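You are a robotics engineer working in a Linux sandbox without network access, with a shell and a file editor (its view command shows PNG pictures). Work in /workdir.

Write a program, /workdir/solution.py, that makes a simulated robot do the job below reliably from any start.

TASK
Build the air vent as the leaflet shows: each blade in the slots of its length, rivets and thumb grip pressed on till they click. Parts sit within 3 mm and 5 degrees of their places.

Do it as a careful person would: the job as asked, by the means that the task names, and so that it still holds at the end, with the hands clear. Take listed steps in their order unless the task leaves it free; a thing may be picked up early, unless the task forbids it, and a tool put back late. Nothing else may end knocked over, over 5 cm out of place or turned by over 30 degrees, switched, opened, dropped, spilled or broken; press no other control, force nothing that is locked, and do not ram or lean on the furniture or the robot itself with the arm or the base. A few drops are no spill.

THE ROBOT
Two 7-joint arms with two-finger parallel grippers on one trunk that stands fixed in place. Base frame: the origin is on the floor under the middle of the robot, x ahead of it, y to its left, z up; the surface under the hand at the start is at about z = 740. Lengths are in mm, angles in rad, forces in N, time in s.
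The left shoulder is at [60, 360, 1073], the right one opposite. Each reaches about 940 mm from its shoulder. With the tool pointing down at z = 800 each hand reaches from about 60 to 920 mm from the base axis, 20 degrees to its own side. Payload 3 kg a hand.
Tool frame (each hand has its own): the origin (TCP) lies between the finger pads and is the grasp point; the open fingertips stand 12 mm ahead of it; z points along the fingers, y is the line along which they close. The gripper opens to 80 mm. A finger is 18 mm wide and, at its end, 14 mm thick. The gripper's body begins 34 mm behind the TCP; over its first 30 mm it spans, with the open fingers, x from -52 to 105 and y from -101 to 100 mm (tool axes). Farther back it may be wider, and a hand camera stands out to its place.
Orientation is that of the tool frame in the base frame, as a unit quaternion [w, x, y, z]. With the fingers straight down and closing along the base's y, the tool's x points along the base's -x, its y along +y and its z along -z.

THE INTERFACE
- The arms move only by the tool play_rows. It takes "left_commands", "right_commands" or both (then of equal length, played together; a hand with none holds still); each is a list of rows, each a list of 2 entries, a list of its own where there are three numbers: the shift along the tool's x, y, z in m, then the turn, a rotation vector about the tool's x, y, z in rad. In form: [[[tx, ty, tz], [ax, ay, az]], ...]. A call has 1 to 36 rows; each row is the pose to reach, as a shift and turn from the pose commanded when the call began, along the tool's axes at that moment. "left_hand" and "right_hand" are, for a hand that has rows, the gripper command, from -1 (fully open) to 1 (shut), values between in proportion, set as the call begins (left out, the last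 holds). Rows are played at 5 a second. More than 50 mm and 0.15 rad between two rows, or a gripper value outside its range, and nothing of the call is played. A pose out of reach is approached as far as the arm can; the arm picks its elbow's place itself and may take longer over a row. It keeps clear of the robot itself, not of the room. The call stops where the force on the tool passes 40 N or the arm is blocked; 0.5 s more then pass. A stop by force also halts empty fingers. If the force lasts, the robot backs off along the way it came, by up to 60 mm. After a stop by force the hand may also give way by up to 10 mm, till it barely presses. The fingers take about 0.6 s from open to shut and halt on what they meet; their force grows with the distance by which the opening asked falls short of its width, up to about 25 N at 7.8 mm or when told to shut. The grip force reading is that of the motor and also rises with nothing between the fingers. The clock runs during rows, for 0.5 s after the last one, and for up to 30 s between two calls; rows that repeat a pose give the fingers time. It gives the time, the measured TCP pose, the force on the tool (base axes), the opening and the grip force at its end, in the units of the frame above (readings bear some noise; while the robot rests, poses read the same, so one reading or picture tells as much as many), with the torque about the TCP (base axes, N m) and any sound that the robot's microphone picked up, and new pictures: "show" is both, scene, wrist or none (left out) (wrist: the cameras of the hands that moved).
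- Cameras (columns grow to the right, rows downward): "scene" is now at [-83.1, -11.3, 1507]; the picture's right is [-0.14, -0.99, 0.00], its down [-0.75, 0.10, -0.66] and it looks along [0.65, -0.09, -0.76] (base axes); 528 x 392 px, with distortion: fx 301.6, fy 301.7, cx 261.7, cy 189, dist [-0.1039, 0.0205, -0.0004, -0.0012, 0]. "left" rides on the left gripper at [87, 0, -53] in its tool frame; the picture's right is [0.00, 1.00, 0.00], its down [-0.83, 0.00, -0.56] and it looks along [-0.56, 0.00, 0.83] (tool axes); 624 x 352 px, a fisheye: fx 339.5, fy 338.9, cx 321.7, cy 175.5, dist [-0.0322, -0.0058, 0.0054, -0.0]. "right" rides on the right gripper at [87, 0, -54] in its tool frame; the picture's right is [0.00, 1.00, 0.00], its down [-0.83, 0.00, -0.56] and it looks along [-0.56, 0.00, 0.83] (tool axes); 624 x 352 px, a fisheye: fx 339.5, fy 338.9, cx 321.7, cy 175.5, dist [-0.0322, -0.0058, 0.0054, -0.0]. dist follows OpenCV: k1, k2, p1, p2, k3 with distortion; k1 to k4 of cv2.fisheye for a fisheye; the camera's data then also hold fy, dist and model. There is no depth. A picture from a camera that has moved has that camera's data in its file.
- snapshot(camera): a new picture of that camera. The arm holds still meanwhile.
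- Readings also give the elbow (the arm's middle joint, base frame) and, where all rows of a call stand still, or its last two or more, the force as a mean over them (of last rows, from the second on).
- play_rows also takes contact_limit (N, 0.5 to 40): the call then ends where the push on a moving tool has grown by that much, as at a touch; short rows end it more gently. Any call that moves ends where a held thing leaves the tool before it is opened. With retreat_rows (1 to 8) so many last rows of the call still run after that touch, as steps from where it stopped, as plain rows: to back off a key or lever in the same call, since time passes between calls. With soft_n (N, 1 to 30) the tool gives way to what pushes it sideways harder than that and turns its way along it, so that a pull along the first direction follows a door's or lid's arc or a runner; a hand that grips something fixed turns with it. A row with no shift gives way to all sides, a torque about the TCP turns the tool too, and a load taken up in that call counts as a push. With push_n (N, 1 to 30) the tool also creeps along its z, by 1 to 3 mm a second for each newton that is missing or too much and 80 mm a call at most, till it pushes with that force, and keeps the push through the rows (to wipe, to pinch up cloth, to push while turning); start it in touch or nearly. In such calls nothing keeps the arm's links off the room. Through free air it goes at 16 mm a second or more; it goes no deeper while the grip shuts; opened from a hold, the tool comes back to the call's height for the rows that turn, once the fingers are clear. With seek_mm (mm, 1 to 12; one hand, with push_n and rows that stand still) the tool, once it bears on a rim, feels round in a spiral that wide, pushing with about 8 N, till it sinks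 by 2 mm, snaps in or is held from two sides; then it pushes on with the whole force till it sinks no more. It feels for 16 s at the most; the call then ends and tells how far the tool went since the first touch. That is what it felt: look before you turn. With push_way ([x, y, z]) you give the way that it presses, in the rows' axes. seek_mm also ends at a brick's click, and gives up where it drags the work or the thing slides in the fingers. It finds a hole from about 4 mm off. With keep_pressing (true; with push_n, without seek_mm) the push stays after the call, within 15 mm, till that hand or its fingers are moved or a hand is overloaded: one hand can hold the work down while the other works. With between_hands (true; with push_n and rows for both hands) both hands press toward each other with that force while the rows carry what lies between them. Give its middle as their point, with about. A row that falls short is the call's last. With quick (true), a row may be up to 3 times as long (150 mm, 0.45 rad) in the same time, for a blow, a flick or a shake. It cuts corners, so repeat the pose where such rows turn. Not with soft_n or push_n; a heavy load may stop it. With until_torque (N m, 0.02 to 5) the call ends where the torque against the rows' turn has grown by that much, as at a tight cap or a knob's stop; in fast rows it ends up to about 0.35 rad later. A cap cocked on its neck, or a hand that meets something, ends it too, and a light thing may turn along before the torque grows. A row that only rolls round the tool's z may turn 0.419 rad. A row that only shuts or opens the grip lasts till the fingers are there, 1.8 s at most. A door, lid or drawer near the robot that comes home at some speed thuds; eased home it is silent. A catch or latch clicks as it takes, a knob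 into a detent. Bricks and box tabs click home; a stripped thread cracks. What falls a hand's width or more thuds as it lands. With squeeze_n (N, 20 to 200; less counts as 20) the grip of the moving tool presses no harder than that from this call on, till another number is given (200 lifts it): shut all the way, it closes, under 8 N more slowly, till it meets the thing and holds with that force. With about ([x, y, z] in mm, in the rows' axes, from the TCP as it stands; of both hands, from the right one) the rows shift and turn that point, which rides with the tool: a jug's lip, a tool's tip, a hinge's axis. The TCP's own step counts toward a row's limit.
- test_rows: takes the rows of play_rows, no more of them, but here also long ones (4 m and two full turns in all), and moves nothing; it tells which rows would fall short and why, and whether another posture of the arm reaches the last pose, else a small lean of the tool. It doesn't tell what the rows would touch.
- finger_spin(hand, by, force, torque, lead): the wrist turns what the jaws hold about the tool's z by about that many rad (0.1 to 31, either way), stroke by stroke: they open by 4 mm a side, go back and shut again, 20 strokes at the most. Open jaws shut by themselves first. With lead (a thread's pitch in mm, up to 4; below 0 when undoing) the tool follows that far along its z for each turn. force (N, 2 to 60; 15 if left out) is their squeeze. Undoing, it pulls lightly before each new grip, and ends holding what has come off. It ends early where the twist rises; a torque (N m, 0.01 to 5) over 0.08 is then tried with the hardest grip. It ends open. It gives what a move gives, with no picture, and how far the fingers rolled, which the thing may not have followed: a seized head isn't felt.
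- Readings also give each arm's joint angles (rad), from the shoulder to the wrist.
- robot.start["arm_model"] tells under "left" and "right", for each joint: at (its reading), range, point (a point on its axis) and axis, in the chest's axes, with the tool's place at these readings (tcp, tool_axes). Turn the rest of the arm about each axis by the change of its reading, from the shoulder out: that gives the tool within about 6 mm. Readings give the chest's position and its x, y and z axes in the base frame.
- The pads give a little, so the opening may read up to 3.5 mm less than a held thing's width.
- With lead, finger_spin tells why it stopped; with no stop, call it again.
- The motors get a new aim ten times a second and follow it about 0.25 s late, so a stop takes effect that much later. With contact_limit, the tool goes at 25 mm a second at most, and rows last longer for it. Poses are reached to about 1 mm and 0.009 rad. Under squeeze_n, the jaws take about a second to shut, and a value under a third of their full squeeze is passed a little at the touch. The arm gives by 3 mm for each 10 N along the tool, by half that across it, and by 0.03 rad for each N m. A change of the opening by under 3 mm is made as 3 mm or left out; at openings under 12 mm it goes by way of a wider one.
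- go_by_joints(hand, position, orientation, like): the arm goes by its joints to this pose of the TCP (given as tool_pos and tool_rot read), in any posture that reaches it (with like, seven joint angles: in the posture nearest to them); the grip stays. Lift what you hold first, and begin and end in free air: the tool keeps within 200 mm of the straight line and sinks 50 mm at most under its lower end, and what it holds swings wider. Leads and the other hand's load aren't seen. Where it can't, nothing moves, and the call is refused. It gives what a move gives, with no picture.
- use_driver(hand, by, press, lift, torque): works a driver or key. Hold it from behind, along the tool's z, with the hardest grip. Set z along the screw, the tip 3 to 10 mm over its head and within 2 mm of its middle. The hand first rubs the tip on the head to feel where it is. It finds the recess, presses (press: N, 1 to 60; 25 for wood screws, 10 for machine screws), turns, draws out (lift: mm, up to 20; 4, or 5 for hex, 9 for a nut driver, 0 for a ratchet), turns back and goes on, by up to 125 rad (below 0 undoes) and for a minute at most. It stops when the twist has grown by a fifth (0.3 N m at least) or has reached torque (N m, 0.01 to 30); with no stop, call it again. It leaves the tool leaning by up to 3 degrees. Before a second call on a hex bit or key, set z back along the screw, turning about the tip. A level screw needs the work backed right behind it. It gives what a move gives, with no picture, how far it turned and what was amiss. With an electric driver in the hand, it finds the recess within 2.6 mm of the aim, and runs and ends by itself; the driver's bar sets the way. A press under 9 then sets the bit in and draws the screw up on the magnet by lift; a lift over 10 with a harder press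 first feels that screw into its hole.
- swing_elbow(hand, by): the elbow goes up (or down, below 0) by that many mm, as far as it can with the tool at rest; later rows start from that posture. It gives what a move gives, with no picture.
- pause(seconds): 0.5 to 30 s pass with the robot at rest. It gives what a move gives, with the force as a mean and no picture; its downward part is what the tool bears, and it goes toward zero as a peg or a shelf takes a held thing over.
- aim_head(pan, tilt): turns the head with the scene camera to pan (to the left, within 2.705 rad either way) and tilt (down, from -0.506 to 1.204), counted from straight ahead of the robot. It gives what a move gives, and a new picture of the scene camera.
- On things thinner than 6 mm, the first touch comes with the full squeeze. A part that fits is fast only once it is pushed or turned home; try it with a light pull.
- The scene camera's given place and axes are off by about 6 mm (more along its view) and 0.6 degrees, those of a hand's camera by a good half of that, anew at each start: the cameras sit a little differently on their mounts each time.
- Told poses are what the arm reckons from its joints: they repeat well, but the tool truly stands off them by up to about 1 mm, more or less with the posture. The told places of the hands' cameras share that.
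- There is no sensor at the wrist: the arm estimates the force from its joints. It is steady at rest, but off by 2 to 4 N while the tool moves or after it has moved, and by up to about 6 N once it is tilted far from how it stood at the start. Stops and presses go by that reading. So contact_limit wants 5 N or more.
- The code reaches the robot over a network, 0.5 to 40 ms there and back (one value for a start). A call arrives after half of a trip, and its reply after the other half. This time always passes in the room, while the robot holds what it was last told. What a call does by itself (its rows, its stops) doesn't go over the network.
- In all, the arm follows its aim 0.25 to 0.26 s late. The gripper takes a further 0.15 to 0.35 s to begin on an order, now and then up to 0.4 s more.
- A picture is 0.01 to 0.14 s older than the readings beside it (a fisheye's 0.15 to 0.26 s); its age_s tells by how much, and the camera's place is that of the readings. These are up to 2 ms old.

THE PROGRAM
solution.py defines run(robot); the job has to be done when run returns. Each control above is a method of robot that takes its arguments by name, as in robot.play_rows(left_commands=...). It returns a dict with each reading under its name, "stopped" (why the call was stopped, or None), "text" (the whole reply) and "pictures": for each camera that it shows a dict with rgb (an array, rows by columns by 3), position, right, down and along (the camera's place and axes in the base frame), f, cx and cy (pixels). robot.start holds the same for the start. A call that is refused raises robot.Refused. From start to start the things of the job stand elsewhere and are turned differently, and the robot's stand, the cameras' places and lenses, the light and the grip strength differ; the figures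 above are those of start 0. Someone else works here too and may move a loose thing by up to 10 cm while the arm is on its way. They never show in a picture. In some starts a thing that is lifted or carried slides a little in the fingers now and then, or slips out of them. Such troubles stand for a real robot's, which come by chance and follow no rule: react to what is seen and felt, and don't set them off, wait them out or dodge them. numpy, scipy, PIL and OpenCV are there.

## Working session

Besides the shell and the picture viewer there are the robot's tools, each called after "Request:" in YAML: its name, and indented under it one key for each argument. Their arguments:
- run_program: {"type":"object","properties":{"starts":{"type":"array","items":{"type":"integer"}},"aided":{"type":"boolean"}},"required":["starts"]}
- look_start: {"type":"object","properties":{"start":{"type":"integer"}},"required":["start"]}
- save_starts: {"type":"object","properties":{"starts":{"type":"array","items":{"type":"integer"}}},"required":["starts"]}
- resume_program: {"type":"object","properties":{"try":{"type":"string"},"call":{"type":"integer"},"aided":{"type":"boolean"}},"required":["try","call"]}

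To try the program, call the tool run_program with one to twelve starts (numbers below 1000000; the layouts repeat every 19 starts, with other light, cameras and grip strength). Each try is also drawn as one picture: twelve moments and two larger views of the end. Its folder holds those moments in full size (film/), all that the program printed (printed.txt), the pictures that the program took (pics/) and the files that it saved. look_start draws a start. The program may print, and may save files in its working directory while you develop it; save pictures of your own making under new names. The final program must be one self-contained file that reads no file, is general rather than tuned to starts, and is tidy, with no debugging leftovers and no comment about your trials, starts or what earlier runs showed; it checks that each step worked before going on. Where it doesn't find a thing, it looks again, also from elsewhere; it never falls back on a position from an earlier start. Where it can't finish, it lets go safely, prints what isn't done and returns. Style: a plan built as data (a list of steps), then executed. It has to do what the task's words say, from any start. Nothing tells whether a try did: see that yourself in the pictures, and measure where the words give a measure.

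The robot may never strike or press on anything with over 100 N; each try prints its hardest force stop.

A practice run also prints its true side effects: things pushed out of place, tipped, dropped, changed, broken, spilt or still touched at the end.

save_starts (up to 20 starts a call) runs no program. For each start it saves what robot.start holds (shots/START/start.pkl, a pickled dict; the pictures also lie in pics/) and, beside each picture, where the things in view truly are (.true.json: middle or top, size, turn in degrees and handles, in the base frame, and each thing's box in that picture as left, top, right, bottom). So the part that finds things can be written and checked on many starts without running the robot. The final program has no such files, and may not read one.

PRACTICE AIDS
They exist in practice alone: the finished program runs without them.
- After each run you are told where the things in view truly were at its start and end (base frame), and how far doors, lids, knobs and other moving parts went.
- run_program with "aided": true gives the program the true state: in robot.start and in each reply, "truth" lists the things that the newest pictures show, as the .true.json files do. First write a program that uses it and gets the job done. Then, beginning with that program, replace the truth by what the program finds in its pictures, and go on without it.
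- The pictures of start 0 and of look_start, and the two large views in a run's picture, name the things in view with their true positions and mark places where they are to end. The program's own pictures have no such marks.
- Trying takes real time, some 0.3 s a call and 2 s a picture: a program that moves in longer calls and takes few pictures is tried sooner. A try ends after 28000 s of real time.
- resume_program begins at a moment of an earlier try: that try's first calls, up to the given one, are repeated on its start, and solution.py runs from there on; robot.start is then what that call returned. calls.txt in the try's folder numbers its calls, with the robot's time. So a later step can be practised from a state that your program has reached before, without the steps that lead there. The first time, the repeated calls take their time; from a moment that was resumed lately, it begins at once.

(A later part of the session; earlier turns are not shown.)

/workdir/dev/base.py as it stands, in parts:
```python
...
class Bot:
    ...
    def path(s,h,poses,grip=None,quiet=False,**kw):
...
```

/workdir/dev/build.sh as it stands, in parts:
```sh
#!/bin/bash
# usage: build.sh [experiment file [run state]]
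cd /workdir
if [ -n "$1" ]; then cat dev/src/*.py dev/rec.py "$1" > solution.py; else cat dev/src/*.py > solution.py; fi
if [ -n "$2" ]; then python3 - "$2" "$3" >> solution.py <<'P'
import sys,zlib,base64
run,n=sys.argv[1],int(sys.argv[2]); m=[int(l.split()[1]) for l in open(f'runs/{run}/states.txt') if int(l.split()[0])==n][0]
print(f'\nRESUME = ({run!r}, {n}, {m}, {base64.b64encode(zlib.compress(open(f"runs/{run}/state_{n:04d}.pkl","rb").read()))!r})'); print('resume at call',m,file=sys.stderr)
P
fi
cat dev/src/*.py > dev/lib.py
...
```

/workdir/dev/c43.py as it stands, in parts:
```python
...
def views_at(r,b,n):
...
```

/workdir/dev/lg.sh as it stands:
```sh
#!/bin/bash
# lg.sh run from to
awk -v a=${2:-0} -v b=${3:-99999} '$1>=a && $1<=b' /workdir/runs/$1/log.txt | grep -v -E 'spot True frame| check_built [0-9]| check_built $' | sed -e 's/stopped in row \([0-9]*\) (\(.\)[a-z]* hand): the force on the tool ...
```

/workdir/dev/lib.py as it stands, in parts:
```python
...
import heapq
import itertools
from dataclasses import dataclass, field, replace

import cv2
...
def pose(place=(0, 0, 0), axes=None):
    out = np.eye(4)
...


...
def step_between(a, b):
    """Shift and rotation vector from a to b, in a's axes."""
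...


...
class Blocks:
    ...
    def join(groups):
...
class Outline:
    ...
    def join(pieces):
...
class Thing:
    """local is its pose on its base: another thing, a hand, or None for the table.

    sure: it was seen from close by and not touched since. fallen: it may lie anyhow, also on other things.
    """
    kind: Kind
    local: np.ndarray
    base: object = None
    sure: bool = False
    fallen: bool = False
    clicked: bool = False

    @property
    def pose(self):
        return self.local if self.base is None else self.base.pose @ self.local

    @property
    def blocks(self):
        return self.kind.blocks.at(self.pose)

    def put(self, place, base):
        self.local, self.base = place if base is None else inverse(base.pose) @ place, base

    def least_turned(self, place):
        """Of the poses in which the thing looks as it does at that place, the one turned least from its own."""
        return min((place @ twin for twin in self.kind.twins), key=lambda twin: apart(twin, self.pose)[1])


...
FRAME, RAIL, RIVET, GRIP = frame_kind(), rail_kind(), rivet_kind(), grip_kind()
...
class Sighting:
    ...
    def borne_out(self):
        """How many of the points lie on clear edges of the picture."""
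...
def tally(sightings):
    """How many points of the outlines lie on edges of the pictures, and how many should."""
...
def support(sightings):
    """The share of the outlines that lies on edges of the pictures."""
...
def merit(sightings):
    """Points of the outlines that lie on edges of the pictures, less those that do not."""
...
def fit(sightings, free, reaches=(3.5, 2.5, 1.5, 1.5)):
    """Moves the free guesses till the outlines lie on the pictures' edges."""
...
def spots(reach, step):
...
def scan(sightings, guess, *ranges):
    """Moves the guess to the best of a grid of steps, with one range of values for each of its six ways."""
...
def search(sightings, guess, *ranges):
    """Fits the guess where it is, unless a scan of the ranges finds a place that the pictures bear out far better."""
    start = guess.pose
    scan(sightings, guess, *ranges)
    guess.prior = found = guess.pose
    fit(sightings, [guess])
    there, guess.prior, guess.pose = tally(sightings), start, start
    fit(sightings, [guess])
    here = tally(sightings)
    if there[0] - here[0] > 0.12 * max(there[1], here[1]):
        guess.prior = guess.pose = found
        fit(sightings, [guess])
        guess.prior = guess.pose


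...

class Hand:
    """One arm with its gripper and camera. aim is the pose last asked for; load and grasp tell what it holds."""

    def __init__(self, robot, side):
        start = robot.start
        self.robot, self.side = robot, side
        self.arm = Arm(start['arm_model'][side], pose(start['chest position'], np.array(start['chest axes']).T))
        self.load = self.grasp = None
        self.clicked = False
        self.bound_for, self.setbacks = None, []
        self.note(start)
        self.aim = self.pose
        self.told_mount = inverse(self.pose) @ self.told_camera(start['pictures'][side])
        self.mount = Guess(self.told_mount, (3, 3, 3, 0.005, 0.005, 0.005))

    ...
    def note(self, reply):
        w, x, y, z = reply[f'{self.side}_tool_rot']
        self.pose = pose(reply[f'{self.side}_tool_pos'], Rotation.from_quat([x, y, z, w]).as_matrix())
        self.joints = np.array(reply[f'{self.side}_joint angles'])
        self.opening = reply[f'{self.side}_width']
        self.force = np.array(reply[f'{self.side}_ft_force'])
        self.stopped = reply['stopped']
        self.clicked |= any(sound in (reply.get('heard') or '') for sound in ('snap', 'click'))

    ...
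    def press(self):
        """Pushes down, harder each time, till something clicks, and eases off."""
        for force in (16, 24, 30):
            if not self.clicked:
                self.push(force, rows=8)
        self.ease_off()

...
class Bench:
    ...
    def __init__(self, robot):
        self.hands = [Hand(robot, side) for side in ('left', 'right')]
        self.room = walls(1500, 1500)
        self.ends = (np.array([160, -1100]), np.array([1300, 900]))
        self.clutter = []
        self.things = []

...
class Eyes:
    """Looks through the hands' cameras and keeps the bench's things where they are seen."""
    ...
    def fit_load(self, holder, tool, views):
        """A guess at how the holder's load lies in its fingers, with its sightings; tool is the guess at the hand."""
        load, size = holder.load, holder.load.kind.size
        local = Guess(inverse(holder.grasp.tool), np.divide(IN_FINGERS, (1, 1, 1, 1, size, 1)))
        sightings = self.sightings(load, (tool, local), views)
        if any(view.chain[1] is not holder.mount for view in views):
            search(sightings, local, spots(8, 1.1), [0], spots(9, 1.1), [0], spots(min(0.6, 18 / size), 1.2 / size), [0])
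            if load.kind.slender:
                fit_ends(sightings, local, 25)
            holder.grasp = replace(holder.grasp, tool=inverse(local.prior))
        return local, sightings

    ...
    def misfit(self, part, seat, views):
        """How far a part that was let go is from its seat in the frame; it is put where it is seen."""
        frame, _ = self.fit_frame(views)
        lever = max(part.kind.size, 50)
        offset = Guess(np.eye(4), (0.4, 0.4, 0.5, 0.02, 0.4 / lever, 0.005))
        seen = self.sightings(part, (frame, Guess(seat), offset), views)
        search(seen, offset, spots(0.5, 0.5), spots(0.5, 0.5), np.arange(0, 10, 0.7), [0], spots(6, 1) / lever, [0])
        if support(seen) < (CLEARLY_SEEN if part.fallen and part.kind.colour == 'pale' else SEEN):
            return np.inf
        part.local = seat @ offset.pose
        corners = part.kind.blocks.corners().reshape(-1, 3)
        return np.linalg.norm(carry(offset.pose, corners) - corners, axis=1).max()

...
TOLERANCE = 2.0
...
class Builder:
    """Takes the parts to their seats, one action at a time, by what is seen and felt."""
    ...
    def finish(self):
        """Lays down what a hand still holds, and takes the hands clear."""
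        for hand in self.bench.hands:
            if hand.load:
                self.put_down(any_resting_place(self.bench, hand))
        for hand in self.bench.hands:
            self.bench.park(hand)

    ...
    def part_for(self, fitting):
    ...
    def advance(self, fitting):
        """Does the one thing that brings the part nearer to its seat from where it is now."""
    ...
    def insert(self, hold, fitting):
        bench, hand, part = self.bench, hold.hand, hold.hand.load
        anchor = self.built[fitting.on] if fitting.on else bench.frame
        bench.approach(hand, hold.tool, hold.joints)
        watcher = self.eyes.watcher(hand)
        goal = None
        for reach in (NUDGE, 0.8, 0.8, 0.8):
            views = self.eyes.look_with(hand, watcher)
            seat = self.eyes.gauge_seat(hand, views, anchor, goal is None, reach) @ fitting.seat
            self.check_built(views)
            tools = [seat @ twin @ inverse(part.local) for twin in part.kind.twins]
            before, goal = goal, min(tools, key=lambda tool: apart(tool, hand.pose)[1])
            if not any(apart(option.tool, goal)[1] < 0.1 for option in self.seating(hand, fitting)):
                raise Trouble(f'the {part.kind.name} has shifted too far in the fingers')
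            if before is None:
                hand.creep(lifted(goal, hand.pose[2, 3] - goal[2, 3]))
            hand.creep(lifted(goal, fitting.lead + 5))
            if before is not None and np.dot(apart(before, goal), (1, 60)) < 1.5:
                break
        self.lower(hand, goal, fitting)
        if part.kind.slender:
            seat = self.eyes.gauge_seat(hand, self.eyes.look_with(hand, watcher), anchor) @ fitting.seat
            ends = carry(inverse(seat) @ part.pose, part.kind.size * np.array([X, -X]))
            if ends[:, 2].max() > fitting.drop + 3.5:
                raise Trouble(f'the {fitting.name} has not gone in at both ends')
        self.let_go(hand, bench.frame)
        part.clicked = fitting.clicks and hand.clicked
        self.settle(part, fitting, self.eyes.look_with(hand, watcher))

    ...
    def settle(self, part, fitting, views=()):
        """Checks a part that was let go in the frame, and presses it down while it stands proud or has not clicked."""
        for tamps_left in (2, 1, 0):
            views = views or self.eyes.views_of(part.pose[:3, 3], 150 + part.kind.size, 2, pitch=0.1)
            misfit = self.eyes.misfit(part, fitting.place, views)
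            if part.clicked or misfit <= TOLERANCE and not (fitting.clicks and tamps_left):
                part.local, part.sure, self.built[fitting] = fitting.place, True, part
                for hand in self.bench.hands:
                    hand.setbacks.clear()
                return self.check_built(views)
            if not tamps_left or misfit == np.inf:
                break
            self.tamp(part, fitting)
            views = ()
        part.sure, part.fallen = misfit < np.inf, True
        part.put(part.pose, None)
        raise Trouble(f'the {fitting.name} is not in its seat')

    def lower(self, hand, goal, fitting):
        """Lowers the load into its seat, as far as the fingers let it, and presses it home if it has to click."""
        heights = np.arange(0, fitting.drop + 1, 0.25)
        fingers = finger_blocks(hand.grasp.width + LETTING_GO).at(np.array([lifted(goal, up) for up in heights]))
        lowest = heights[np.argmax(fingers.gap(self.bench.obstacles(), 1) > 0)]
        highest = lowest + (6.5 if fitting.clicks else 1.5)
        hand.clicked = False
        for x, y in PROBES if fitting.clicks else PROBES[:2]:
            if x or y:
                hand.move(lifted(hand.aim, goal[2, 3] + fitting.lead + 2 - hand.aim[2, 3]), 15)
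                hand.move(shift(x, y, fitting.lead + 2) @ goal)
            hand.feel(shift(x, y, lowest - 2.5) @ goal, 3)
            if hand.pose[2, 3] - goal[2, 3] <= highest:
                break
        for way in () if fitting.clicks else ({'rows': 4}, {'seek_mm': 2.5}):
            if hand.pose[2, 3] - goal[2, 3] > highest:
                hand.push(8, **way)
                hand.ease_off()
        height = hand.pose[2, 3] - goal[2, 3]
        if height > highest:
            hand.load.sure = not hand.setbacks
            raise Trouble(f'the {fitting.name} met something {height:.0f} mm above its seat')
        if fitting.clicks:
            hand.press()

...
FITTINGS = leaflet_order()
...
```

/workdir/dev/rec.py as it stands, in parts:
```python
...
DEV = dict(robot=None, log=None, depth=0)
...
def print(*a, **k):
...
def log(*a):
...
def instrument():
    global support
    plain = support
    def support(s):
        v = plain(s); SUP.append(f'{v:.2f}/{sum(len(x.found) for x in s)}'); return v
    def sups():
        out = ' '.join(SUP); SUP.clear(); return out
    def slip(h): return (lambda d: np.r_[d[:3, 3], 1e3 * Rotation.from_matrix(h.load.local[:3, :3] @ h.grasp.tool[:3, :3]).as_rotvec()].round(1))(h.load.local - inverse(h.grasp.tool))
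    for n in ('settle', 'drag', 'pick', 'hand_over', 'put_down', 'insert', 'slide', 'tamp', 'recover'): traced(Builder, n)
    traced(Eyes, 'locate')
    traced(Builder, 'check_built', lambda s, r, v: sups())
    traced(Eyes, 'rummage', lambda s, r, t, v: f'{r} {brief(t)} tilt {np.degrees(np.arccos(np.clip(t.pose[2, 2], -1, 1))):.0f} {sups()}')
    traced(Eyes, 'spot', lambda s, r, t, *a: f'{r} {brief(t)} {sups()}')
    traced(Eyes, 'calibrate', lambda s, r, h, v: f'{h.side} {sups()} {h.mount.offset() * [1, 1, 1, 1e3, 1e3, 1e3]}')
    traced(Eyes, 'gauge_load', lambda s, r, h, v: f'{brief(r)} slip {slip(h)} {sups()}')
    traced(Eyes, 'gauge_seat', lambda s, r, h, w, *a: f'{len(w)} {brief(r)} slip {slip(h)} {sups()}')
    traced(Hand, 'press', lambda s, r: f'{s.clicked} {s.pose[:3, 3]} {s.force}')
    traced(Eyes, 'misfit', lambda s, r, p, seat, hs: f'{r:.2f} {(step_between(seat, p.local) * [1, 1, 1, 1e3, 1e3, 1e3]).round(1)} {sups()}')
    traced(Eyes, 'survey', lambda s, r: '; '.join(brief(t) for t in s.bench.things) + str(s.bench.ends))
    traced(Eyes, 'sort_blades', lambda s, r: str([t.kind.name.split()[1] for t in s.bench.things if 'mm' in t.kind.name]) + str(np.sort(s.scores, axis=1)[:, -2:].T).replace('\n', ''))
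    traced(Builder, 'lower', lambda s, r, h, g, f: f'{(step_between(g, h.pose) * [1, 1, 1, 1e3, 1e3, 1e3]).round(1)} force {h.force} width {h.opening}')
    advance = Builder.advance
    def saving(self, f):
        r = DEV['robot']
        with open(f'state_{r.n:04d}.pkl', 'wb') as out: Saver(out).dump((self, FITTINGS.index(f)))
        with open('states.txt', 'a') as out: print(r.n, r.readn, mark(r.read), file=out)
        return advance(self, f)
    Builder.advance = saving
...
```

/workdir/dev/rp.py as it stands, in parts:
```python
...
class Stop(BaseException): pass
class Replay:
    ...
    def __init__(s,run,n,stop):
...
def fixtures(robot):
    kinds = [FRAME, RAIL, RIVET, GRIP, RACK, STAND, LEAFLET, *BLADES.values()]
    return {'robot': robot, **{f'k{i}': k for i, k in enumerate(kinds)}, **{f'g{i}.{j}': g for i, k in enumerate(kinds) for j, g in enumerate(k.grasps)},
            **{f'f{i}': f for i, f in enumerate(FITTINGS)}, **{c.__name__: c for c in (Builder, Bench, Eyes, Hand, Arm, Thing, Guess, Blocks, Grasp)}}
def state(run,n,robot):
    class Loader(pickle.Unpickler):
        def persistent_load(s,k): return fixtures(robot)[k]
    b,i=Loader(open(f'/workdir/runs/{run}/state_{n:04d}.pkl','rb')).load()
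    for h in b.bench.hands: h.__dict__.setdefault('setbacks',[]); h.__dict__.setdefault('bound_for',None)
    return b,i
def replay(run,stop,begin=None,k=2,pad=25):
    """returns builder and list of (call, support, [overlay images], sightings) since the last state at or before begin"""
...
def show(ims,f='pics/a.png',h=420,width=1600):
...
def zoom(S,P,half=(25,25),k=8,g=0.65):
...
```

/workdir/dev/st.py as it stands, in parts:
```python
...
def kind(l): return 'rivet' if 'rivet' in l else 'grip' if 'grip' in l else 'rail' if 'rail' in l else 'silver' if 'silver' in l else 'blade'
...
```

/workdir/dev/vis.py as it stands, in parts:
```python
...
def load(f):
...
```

View /workdir/pics/a.png

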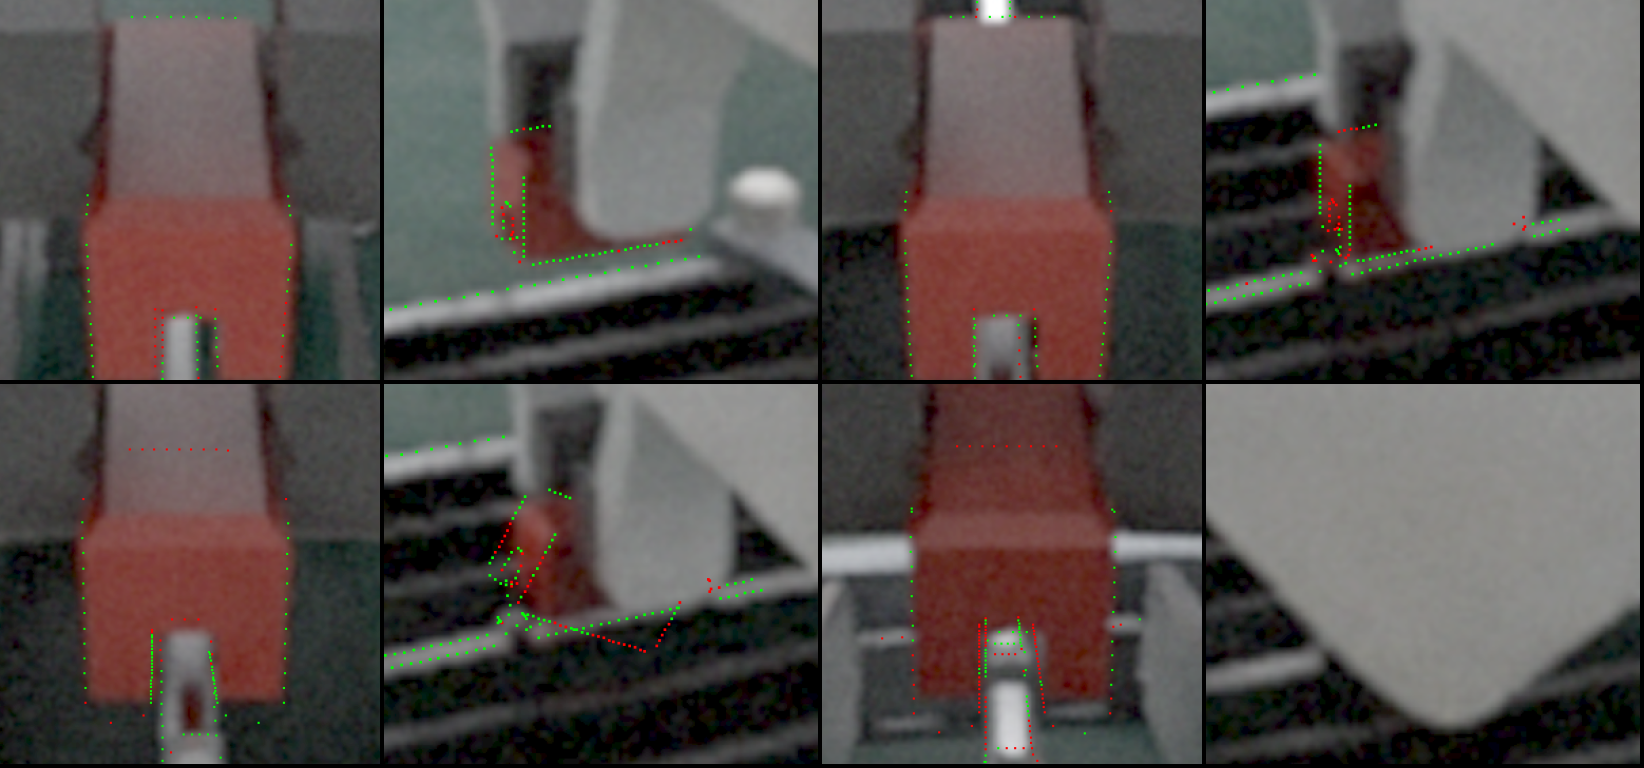

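```bash
cd /workdir/dev; cp -r src src_028; cat > c55.py <<'E'
"""every in-hand search: tallies here and there"""
from rp import *
import lib, contextlib
rows=[]; fl=Eyes.fit_load; plain=lib.search; cur={}
def srch(S,guess,*ranges):
    if not cur: return plain(S,guess,*ranges)
    start=guess.pose; per=lambda:[(float(s.borne_out()),len(s.found)) for s in S]
    guess.pose=guess.prior=cur['holder'].load.local; fit(S,[guess]); last,pl=per(),guess.pose
    guess.pose=guess.prior=start; fit(S,[guess]); here,ph=per(),guess.pose
    guess.pose=guess.prior=start; scan(S,guess,*ranges); guess.prior=guess.pose; fit(S,[guess]); there,pt=per(),guess.pose
    guess.pose=guess.prior=start; plain(S,guess,*ranges)
    d=lambda p:np.r_[(p-start)[[0,2],3],Rotation.from_matrix(p[:3,:3]@start[:3,:3].T).as_rotvec()[1]]
    rows.append((run,a,r.n,cur['holder'].load.kind.name,here,there,last,d(ph),d(pt),d(pl),guess.prior is not start))
def f(self,holder,*a):
    cur['holder']=holder
    try: return fl(self,holder,*a)
    finally: cur.clear()
lib.search=srch; Eyes.fit_load=f; Builder.check_built=lambda *a:None
def stop(*a): raise Stop()
Builder.settle=stop
for run in sys.argv[2:]:
    lines=open(f'/workdir/runs/{run}/log.txt').read().split('\n')
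    ns=sorted(int(f[-8:-4]) for f in glob.glob(f'/workdir/runs/{run}/state_*.pkl'))
    ins=[int(l.split()[0]) for l in lines if l.split()[1:2] in (['insert'],['hand_over'])]
    r=Replay(run,0,0)
    for a,z in zip(ns,ns[1:]+[10**6]):
        if a not in ins: continue
        r.n,r.stop=a,z
        b,i=state(run,a,r)
        try:
            with contextlib.redirect_stdout(io.StringIO()): b.advance(FITTINGS[i])
        except (Stop,Trouble): pass
    pickle.dump(rows,open(sys.argv[1],'wb')); print(run,len(rows),flush=True)
E
export OMP_NUM_THREADS=1; python3 c55.py /tmp/d1.pkl 028_start15{2,3,4,5,6,7} > /tmp/d1.txt 2>&1 & python3 c55.py /tmp/d2.pkl 028_start158 028_start16{0,3,4,6,7} > /tmp/d2.txt 2>&1 ; wait; cat /tmp/d1.txt /tmp/d2.txt
```

```text
Still running in the background as job /tmp/bash_jobs.1000/ae2441e41265 (pid 3604).
```

```bash
cd /workdir/dev; cat /tmp/d1.txt /tmp/d2.txt | tr '\n' ' '; cp /tmp/d1.pkl s1.pkl; cp /tmp/d2.pkl s2.pkl; cat > c56.py <<'E'
import pickle,numpy as np,sys
np.set_printoptions(suppress=True,precision=2,linewidth=220)
rows=sum((pickle.load(open(f,'rb')) for f in sys.argv[1:]),[]); print(len(rows))
t=lambda p:' '.join(f'{a:.0f}/{b}' for a,b in p)
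for r in rows:
    if r[-1]: print(r[0][-3:],r[1],r[2],r[3][:9],'| here',t(r[4]),r[7],'| there',t(r[5]),r[8],'| last',t(r[6]))
E
python3 c56.py s1.pkl s2.pkl
```

```text
028_start152 52 028_start153 103 028_start154 152 028_start155 206 028_start156 260 028_start157 310 028_start158 54 028_start160 110 028_start163 161 028_start164 212 028_start166 263 028_start167 315 625
152 239 258 black 145 | here 90/102 55/99 [ 0.76 -0.23  0.01] | there 105/122 79/139 [ 3.12 -1.66  0.04] | last 89/108 74/114
153 711 734 thumb gri | here 56/62 31/63 [ 1.27 -0.68  0.02] | there 65/85 45/85 [3.97 3.4  0.54] | last 55/62 33/64
154 147 153 black 169 | here 82/124 99/229 [-0.09  0.99  0.01] | there 84/127 178/228 [0.83 1.28 0.04] | last 82/124 99/229
155 667 684 thumb gri | here 47/62 42/63 [ 2.02 -1.18 -0.01] | there 79/108 36/89 [7.33 8.03 0.56] | last 52/62 42/62
156 93 99 black 177 | here 84/126 182/340 [-0.44 -0.29 -0.  ] | there 93/128 241/340 [-1.73  2.15  0.05] | last 84/126 182/340
156 594 598 rivet | here 29/53 [-0.26  0.7   0.  ] | there 52/54 [ 1.36  1.45 -0.05] | last 29/53
157 96 103 black 177 | here 92/110 115/327 [0.51 1.17 0.02] | there 93/111 193/327 [0.69 2.23 0.04] | last 92/110 115/327
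158 466 471 rivet | here 27/38 [ 1.26  1.11 -0.  ] | there 37/54 [ 1.    1.6  -0.11] | last 27/38
158 540 548 rivet | here 38/47 36/54 [-0.63  1.64  0.01] | there 42/55 51/58 [-0.77  1.59 -0.06] | last 42/54 48/56
163 226 238 black 153 | here 91/105 110/252 [ 0.11  0.23 -0.  ] | there 83/105 162/252 [-0.06  2.32  0.03] | last 88/105 160/252
166 93 99 black 177 | here 87/113 85/341 [ 0.54 -0.14  0.02] | there 85/113 237/341 [1.38 4.29 0.08] | last 87/113 85/341
```

```bash
cd /workdir; dev/lg.sh 020_start25 535 632 130 | grep -v "gauge\|spot\|locate" | head -30; dev/lg.sh 021_start40 520 590 130 | grep -v "gauge\|spot\|locate"; dev/lg.sh 022_start46 625 660 130 | grep -v "gauge\|spot\|locate"|head -9; dev/lg.sh 022_start66 550 580 130 | grep -v "gauge\|spot\|locate" | head -9;  dev/lg.sh 024_start123 824 860 130 | grep -v "gauge\|spot\|locate" | head -9; grep -h "heard: snap" runs/028*/log.txt | python3 -c "
import sys,re,numpy as np
F=[max(f[2] for f in eval(l[l.index('[['):])) for l in sys.stdin]; print(np.sort(F).round())"
```

```text
542 hand_over right cost 0.0 w5.4 (510.0,-250.0,805.0 -90.0) tilt 0.79 left cost 0.0 w13 (0.0,0.0,9.6 180.0) tilt 0.00
558 insert left cost 0.0 w13 (623.1,51.2,778.6 94.8) tilt 0.00 rivet at the wide end of the second keeper rail
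583 >> play_rows touch 10 l [[0.5, -0.7, 0.5], [-1.1, -0.8, -2.0]]
584 >> play_rows stopped in row 1 (left hand): it sank and bears again, or is held from two sides; the commanded pose is now th [[
588 press False [623.7 50.2 779.7] [ 0.6 -2.4 2.6]
588 lower [ -0.7 0. -4.5 -20.1 -17.5 -13.9] force [ 0.6 -2.4 2.6] width 11.5
596 settle rivet@(623.7,51.9,771.9 -84.1) rivet at the wide end of the second keeper rail 
596 misfit 1.01 [ 0.2 -0.5 0.8 0.6 -0.1 -0. ] 0.70/91 0.59/60 0.59/60
596 tamp rivet@(623.9,50.6,768.8 79.5) rivet at the wide end of the second keeper rail
601 >> play_rows touch 18 l [[-0.6, -0.1, 0.5], [-1.3, 1.5, 0.9]]
605 press False [628.2 49.7 788.4] [-0.5 -0.2 1.9]
613 misfit 0.93 [-0.7 -0.2 0.5 -1.9 0.2 0. ] 0.47/90 0.46/60 0.46/60
613 tamp rivet@(623.7,49.8,768.5 79.5) rivet at the wide end of the second keeper rail
617 >> play_rows touch 16 l [[1.6, -1.3, 2.9], [-1.9, 0.0, 0.8]]
621 press False [627.5 49.2 788.4] [ 0.6 -0.8 2.1]
629 misfit inf [-0.7 -0.2 0.5 -1.9 0.2 0. ] 0.31/90 0.21/60 0.21/60
629 TROUBLE in settle the rivet at the wide end of the second keeper rail is not in its seat
629 PRINT Trouble: the rivet at the wide end of the second keeper rail is not in its seat.
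629 recover
522 insert right cost 0.1 w13 (751.8,-177.3,778.6 -142.3) tilt 0.00 rivet at the wide end of the second keeper rail
539 >> play_rows touch 36 r [[1.1, 0.5, 0.7], [0.7, 1.6, 0.6]]
543 press False [ 753. -177.3 776.1] [0.2 0.9 1.2]
543 lower [-2.1 -0.4 1. 0.1 -7.4 0.2] force [0.2 0.9 1.2] width 11.8
544 >> play_rows heard: snap [[0.3, -0.2, 0.3], [0.1, 1.3, -0.9]]
551 settle rivet@(753.6,-176.9,767.1 37.7) rivet at the wide end of the second keeper rail 
551 misfit 0.70 [0.1 0.1 0.7 2.1 0.3 0. ] 0.86/88
551 tamp rivet@(751.8,-178.1,768.7 -22.3) rivet at the wide end of the second keeper rail
555 >> play_rows touch 21 r [[0.5, -0.4, 0.5], [0.0, 0.6, 1.4]]
559 press False [ 752.9 -177.7 785.4] [0.1 0.4 1.8]
568 misfit 0.64 [ 0.4 0.4 0.3 -1.1 -0.7 0. ] 0.81/92
568 tamp rivet@(753.6,-177.4,768.3 -22.0) rivet at the wide end of the second keeper rail
572 >> play_rows touch 21 r [[2.7, -2.0, -2.0], [0.7, 1.0, 0.5]]
576 press False [ 754.7 -177.4 785.4] [0.2 1. 0.9]
584 misfit 0.60 [ 0.3 0.4 0.4 -1.9 -0.9 0. ] 0.77/92
584 PRINT Done: put in the rivet at the wide end of the second keeper rail.
628 press False [ 534. -108.8 775.9] [0.2 1.4 0.9]
628 lower [ -1.4 1.4 1.5 -10.7 7.9 -2.2] force [0.2 1.4 0.9] width 12.0
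629 >> play_rows heard: snap [[1.0, 1.1, 2.0], [-0.4, -0.4, 0.0]]
636 settle rivet@(533.5,-109.8,766.4 -123.4) rivet at the narrow end of the second keeper rail 
636 misfit 0.69 [ 0.2 0.4 -0.5 1.7 0.3 -0. ] 0.88/57
636 PRINT Done: put in the rivet at the narrow end of the second keeper rail.
646 pick right cost 6.0 w26 (529.1,-378.4,756.9 164.3) tilt 0.42 thumb grip@(529.1,-378.4,746.5 74.3)
654 hand_over right cost 0.0 w26 (410.0,150.0,835.0 -90.0) tilt 1.00 left cost 0.0 w13 (0.0,0.0,13.1 180.0) tilt 0.00
550 >> play_rows touch 34 r [[-0.2, -1.5, 3.9], [-1.3, -1.5, 1.1]]
554 press False [454.3 -27.5 775.7] [-1.2 -1.5 1.5]
554 lower [-0.5 -0.7 1.9 4.3 1.8 -2.3] force [-1.2 -1.5 1.5] width 12.0
562 settle rivet@(454.2,-27.1,766.4 96.4) rivet at the wide end of the second keeper rail 
562 misfit 1.95 [-0.4 -0.4 1.9 -0.3 0.5 0. ] 0.96/88
562 tamp rivet@(454.0,-27.5,769.9 -128.6) rivet at the wide end of the second keeper rail
568 >> play_rows touch 20 l [[-0.6, 1.5, 0.8], [-0.6, -0.6, 1.6]]
570 >> play_rows heard: snap [[-7.5, 7.3, 23.9], [-0.6, -0.6, 1.6]]
571 press True [454. -27.9 785.8] [-1.1 0.9 1.6]
824 >> play_rows touch 21 l [[-2.5, 0.7, 1.1], [-0.1, 0.2, -0.6]]
828 press False [570. -6.4 774.4] [-4.2 0.7 3.1]
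828 lower [-1.9 0.5 0.7 2.2 -4.3 2. ] force [-4.2 0.7 3.1] width 12.4
836 settle thumb grip@(569.6,-6.4,761.6 -29.2) thumb grip 
836 misfit 2.10 [ 0.5 -0.4 2. -2.1 1.5 -1.1] 0.93/191
836 tamp thumb grip@(568.8,-6.1,765.0 151.0) thumb grip
841 >> play_rows touch 21 r [[-1.5, -0.8, -0.6], [0.1, 0.3, 1.0]]
843 >> play_rows heard: snap [[-1.5, -0.8, -0.4], [-1.6, -1.9, 24.0]]
844 press True [570.7 -4.8 783.2] [ 0. -0.4 3. ]
[14. 15. 15. 15. 15. 16. 16. 16. 16. 16. 16. 16. 16. 16. 16. 16. 17. 17.
 17. 17. 22. 22. 22. 22. 23. 23. 23. 23. 23. 23. 23. 23. 23. 23. 24. 24.
 24. 24. 24. 24. 24. 24. 24. 24. 24. 24. 24. 24. 24. 24. 24. 25. 25. 25.
 25. 25. 25. 26. 29.]
```

```bash
cd /workdir; python3 - <<'E'
import sys; sys.path.insert(0,'/workdir/dev'); from ed import *
cut('''    start = guess.pose
    scan(sightings, guess, *ranges)''','''        guess.prior = guess.pose = found''','''    prior, start = guess.prior, guess.pose
    scan(sightings, guess, *ranges)
    guess.prior = found = guess.pose
    fit(sightings, [guess])
    there, guess.prior, guess.pose = merit(sightings), prior, start
    fit(sightings, [guess])
    if there - merit(sightings) > 0.22 * max(tally(sightings)[1], 40):
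''')
sub('''        sightings = self.sightings(load, (tool, local), views)
''','''        local.pose = load.local
        sightings = self.sightings(load, (tool, local), views)
''')
sub('''class Hand:
''','''class Ears:
    """clicked: something has clicked home since this was last cleared, and has not popped out again."""
    clicked = False

    def note(self, reply):
        for sound in re.findall('snap|click|pop', reply.get('heard') or ''):
            self.clicked = sound != 'pop'


class Hand:
''')
sub('import itertools\n','import itertools\nimport re\n')
sub('''    def __init__(self, robot, side):
        start = robot.start
        self.robot, self.side = robot, side
''','''    def __init__(self, robot, side, ears):
        start = robot.start
        self.robot, self.side, self.ears = robot, side, ears
''')
sub('''        self.clicked = False
        self.bound_for''','''        self.bound_for''')
sub('''        self.clicked |= any(sound in (reply.get('heard') or '') for sound in ('snap', 'click'))''','''        self.ears.note(reply)''')
sub('            if not self.clicked:','            if not self.ears.clicked:')
sub('''        self.hands = [Hand(robot, side) for''','''        self.ears = Ears()
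        self.hands = [Hand(robot, side, self.ears) for''')
sub('''    clicked: bool = False
''','')
sub('''        part.clicked = fitting.clicks and hand.clicked
''','',2)
sub('''        hand.clicked = False
        for x, y''','''        self.bench.ears.clicked = False
        for x, y''')
sub('''        hand.clicked = False
''','')
cut('''            if part.clicked or misfit''','''                for hand in self.bench.hands:
                    hand.setbacks''','''            if self.bench.ears.clicked if fitting.clicks else misfit <= TOLERANCE:
                part.local, part.sure, self.built[fitting] = fitting.place, True, part
                self.bench.ears.clicked = False
''')
sub('''            if not tamps_left or misfit == np.inf:''','''            if not tamps_left or misfit == np.inf or np.hypot(*step_between(fitting.place, part.local)[:2]) > TOLERANCE:''')
sub('''        search(seen, offset, spots(0.5, 0.5), spots(0.5, 0.5), np.arange''','''        along = spots(9, 0.75) if part.kind is GRIP else spots(0.5, 0.5)
        search(seen, offset, along, spots(0.5, 0.5), np.arange''')
sub("{s.clicked} {s.pose","{s.ears.clicked} {s.pose")
sub("Blocks, Grasp)\n","Blocks, Grasp, Ears)\n")
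s=open('dev/rp.py').read()
s=s.replace("Blocks, Grasp)}}","Blocks, Grasp, Ears)}}").replace("    return b,i\n","    b.bench.__dict__.setdefault('ears',Ears())\n    for h in b.bench.hands: h.ears=b.bench.ears\n    return b,i\n")
open('dev/rp.py','w').write(s)
E
dev/build.sh dev/e0.py; cd dev; cat > c57.py <<'E'
"""misfit on the recorded views that end at given calls"""
from c43 import *
run=sys.argv[1]; r=Replay(run,0,0); ims=[]
ns=sorted(int(f[-8:-4]) for f in glob.glob(f'/workdir/runs/{run}/state_*.pkl'))
for n in map(int,sys.argv[2:]):
    b,i=state(run,max(k for k in ns if k<n),r); f=FITTINGS[i]; part=b.part_for(f); V=[]
    for h in b.bench.hands: h.load=None
    for c in range(n-7,n+1):
        name,kw,rep=r.cs[c]
        if isinstance(rep,dict) and 'left_width' in rep:
            for h in b.bench.hands: h.note(rep)
        if name=='snapshot': V+=views_at(r,b,c)[-1:]
    part.base,part.local,part.sure=b.bench.frame,f.place,False; got=[]; plain=lib.support
    lib.support=lambda S:got.append(S) or plain(S); t=time.time(); m=b.eyes.misfit(part,f.place,V[-2:]); lib.support=plain
    print(n,round(m,2),step_between(f.place,part.local),support(got[-1]).round(2),round(time.time()-t,1))
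    ims+=[zoom([s],part.pose[:3,3],(50,40),3,0.5) for s in got[-1]]
show(ims,h=300)
E
python3 c57.py 028_start155 708 724; python3 c57.py 028_start153 753 770 786
```

```text
2492 solution.py
708 1.79 [-0.37 -0.6   1.56 -0.01  0.   -0.  ] 0.92 3.3
724 0.86 [ 0.39 -0.1   0.7   0.    0.   -0.  ] 0.96 3.5
753 6.53 [-4.57 -0.16  2.8   0.    0.08  0.  ] 0.92 3.3
770 6.51 [-3.94 -0.22  3.08  0.01  0.1   0.  ] 0.88 3.6
786 6.23 [-3.63 -0.22  3.03 -0.    0.1   0.  ] 0.95 3.5
```

```bash
cd /workdir; cat > dev/e10.py <<'E'


# ---- resume just after a part was let go in the frame
first_advance = Builder.advance
def let_go_already(self, fitting):
    if not hasattr(self.bench, 'ears'):
        self.bench.ears = Ears()
        for h in self.bench.hands:
            h.ears = self.bench.ears; h.note(DEV['robot'].start); h.aim = h.pose
            if h.load: h.load.base, h.load.local, h.load.sure, h.load = self.bench.frame, fitting.place, False, None
    return first_advance(self, fitting)
Builder.advance = let_go_already
E
tail -3 runs/028_start153/states.txt | cut -c1-10; grep "insert" runs/028_start158/log.txt | tail -2 | cut -c1-40; dev/build.sh dev/e10.py 028_start153 711
```

```text
687 686 [[
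696 696 [[
711 711 [[
708  insert right cost 0.0 w13 (602.1,-1
776  insert right cost 0.1 w13 (533.2,-3
2505 solution.pyresume at call 711
```

Request:
resume_program:
  try: "028_start153"
  call: 749

```text
start 153: the program ran to its end; ended at 1499 s after 57 calls; force stops 0; side effects: none; picture: runs/029_start153/film.png
truly, at the start (base frame, mm): vent frame middle [494.0, 15.0, 750.0], turned -1.0 degrees; black vent blade middle [570.0, 246.0, 758.0], turned -102.0 degrees; black vent blade middle [494.0, 263.0, 758.0], turned -102.0 degrees; black vent blade middle [621.0, 235.0, 758.0], turned -102.0 degrees; silver vent blade middle [545.0, 252.0, 760.0], turned -102.0 degrees; black vent blade middle [469.0, 269.0, 758.0], turned -102.0 degrees; black vent blade middle [596.0, 240.0, 758.0], turned -102.0 degrees; black vent blade middle [519.0, 257.0, 758.0], turned -102.0 degrees; keeper rail middle [572.0, -134.0, 744.0], turned -113.0 degrees; keeper rail middle [537.0, -249.0, 744.0], turned -104.0 degrees; push rivet middle [468.0, -376.0, 746.0], turned -122.0 degrees; push rivet middle [699.0, 17.0, 746.0], turned -139.0 degrees; push rivet middle [689.0, -147.0, 746.0], turned 100.0 degrees; push rivet middle [431.0, -164.0, 746.0], turned -21.0 degrees; red thumb grip middle [680.0, -216.0, 746.0], turned -60.0 degrees; rivet stand middle [620.0, -320.0, 750.0], turned -90.0 degrees
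truly, at the end (base frame, mm): vent frame middle [498.0, 26.0, 750.0], turned 0.0 degrees; black vent blade middle [498.0, -33.0, 752.0], turned 180.0 degrees; black vent blade middle [498.0, -13.0, 752.0], turned 180.0 degrees; black vent blade middle [499.0, 7.0, 752.0], turned 180.0 degrees; silver vent blade middle [499.0, 26.0, 754.0], turned 180.0 degrees; black vent blade middle [499.0, 47.0, 752.0], turned 180.0 degrees; black vent blade middle [499.0, 67.0, 752.0], turned 180.0 degrees; black vent blade middle [499.0, 87.0, 752.0], turned 180.0 degrees; keeper rail middle [418.0, 27.0, 759.0], turned -169.0 degrees; keeper rail middle [579.0, 26.0, 759.0], turned -11.0 degrees; push rivet middle [564.0, -48.0, 761.0], turned -80.0 degrees; push rivet middle [432.0, -47.0, 761.0], turned -116.0 degrees; push rivet middle [595.0, 100.0, 761.0], turned 23.0 degrees; push rivet middle [403.0, 101.0, 761.0], turned -91.0 degrees; red thumb grip middle [499.0, 26.0, 763.0], turned 180.0 degrees
```

```bash
cd /workdir; dev/lg.sh 029_start153 0 9999 150 | tail -22; dev/build.sh dev/e10.py 028_start158 708
```

```text
711 BEGIN ('028_start153', 711, 711) [[551.8,153.3,902.6],[503.7,27.5,825.0],[-0.035,0.271,0.323,2.22,0.586,0.815,-2.124],[0.192,0.773,0.517,1.684,-0.
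711 settle thumb grip@(498.1,26.5,763.0 -0.1) thumb grip
719 misfit 6.46 [ -4. -0.2 3. -4.5 101.5 2.2] 0.90/208
719 TROUBLE in settle the thumb grip is not in its seat
719 PRINT Trouble: the thumb grip is not in its seat.
719 recover
721 pick right cost 0.2 w13 (495.8,26.6,779.0 180.0) tilt 0.10 thumb grip@(494.4,26.5,766.0 -0.0)
725 spot True thumb grip@(492.7,26.4,766.0 -0.2) 0.96/96
730 insert right cost 0.1 w13 (498.5,26.7,777.1 -0.1) tilt 0.00 thumb grip
737 gauge_seat 2 (499.2,26.8,751.4 -0.1) slip [-1. -0. 1.3 -0.4 17.1 0.1] 0.72/137
743 gauge_seat 2 (498.4,26.7,751.2 -0.3) slip [-0.7 -0. 0.6 -0.1 38.2 -0.2] 0.68/134 0.68/134
748 gauge_seat 2 (498.8,26.8,751.4 -0.0) slip [-0.4 -0.1 0.4 -0.1 46.5 -0.1] 0.64/134 0.64/134
753 gauge_seat 2 (498.7,26.8,751.1 -0.2) slip [-0.6 -0.1 0.7 -0. 39.1 0.2] 0.76/134 0.76/134
755 >> play_rows touch 22 r [[-0.3, -0.7, -1.6], [1.9, -2.5, -0.8]]
757 >> play_rows heard: snap [[-0.6, -0.5, -0.9], [-3.6, -7.2, 23.6]]
758 press True [500.2 27.7 777.3] [ 2.6 -3.3 0.1]
758 lower [ 0.4 -0.9 -1.5 2.5 4.5 -1.4] force [ 2.6 -3.3 0.1] width 11.9
766 settle thumb grip@(499.2,27.7,763.6 179.9) thumb grip 
766 misfit 0.69 [ 0.1 -0. 0.7 4. -0.1 0.8] 0.96/188
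766 PRINT Done: put in the thumb grip.
768 END real 126 cpu 16 sim 1498.9
2505 solution.pyresume at call 708
```

Request:
resume_program:
  try: "028_start158"
  call: 732

```text
start 158: the program ran to its end; ended at 1605 s after 121 calls; force stops 0; side effects: none; picture: runs/030_start158/film.png
truly, at the start (base frame, mm): vent frame middle [529.0, -41.0, 750.0], turned 2.0 degrees; black vent blade middle [624.0, 202.0, 758.0], turned -106.0 degrees; black vent blade middle [549.0, 223.0, 758.0], turned -106.0 degrees; black vent blade middle [674.0, 188.0, 758.0], turned -106.0 degrees; silver vent blade middle [599.0, 209.0, 760.0], turned -106.0 degrees; black vent blade middle [523.0, 230.0, 758.0], turned -106.0 degrees; black vent blade middle [649.0, 195.0, 758.0], turned -106.0 degrees; black vent blade middle [574.0, 216.0, 758.0], turned -106.0 degrees; keeper rail middle [502.0, -254.0, 744.0], turned -82.0 degrees; keeper rail middle [798.0, -328.0, 744.0], turned 8.0 degrees; push rivet middle [445.0, -414.0, 746.0], turned -54.0 degrees; push rivet middle [400.0, -181.0, 746.0], turned -154.0 degrees; push rivet middle [686.0, -140.0, 746.0], turned 63.0 degrees; push rivet middle [671.0, -214.0, 746.0], turned -170.0 degrees; red thumb grip middle [331.0, -255.0, 746.0], turned 168.0 degrees; blade rack middle [599.0, 209.0, 748.0], turned -106.0 degrees
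truly, at the end (base frame, mm): vent frame middle [533.0, -33.0, 750.0], turned 3.0 degrees; black vent blade middle [536.0, -93.0, 752.0], turned -177.0 degrees; black vent blade middle [535.0, -73.0, 752.0], turned -177.0 degrees; black vent blade middle [534.0, -53.0, 752.0], turned 3.0 degrees; silver vent blade middle [533.0, -33.0, 754.0], turned -177.0 degrees; black vent blade middle [532.0, -13.0, 752.0], turned -177.0 degrees; black vent blade middle [531.0, 7.0, 752.0], turned 3.0 degrees; black vent blade middle [530.0, 27.0, 752.0], turned -177.0 degrees; keeper rail middle [452.0, -37.0, 759.0], turned 14.0 degrees; keeper rail middle [614.0, -29.0, 759.0], turned -9.0 degrees; push rivet middle [625.0, 46.0, 761.0], turned -78.0 degrees; push rivet middle [602.0, -104.0, 761.0], turned 89.0 degrees; push rivet middle [470.0, -110.0, 761.0], turned -133.0 degrees; push rivet middle [434.0, 37.0, 761.0], turned 69.0 degrees; red thumb grip middle [533.0, -33.0, 763.0], turned -177.0 degrees
```

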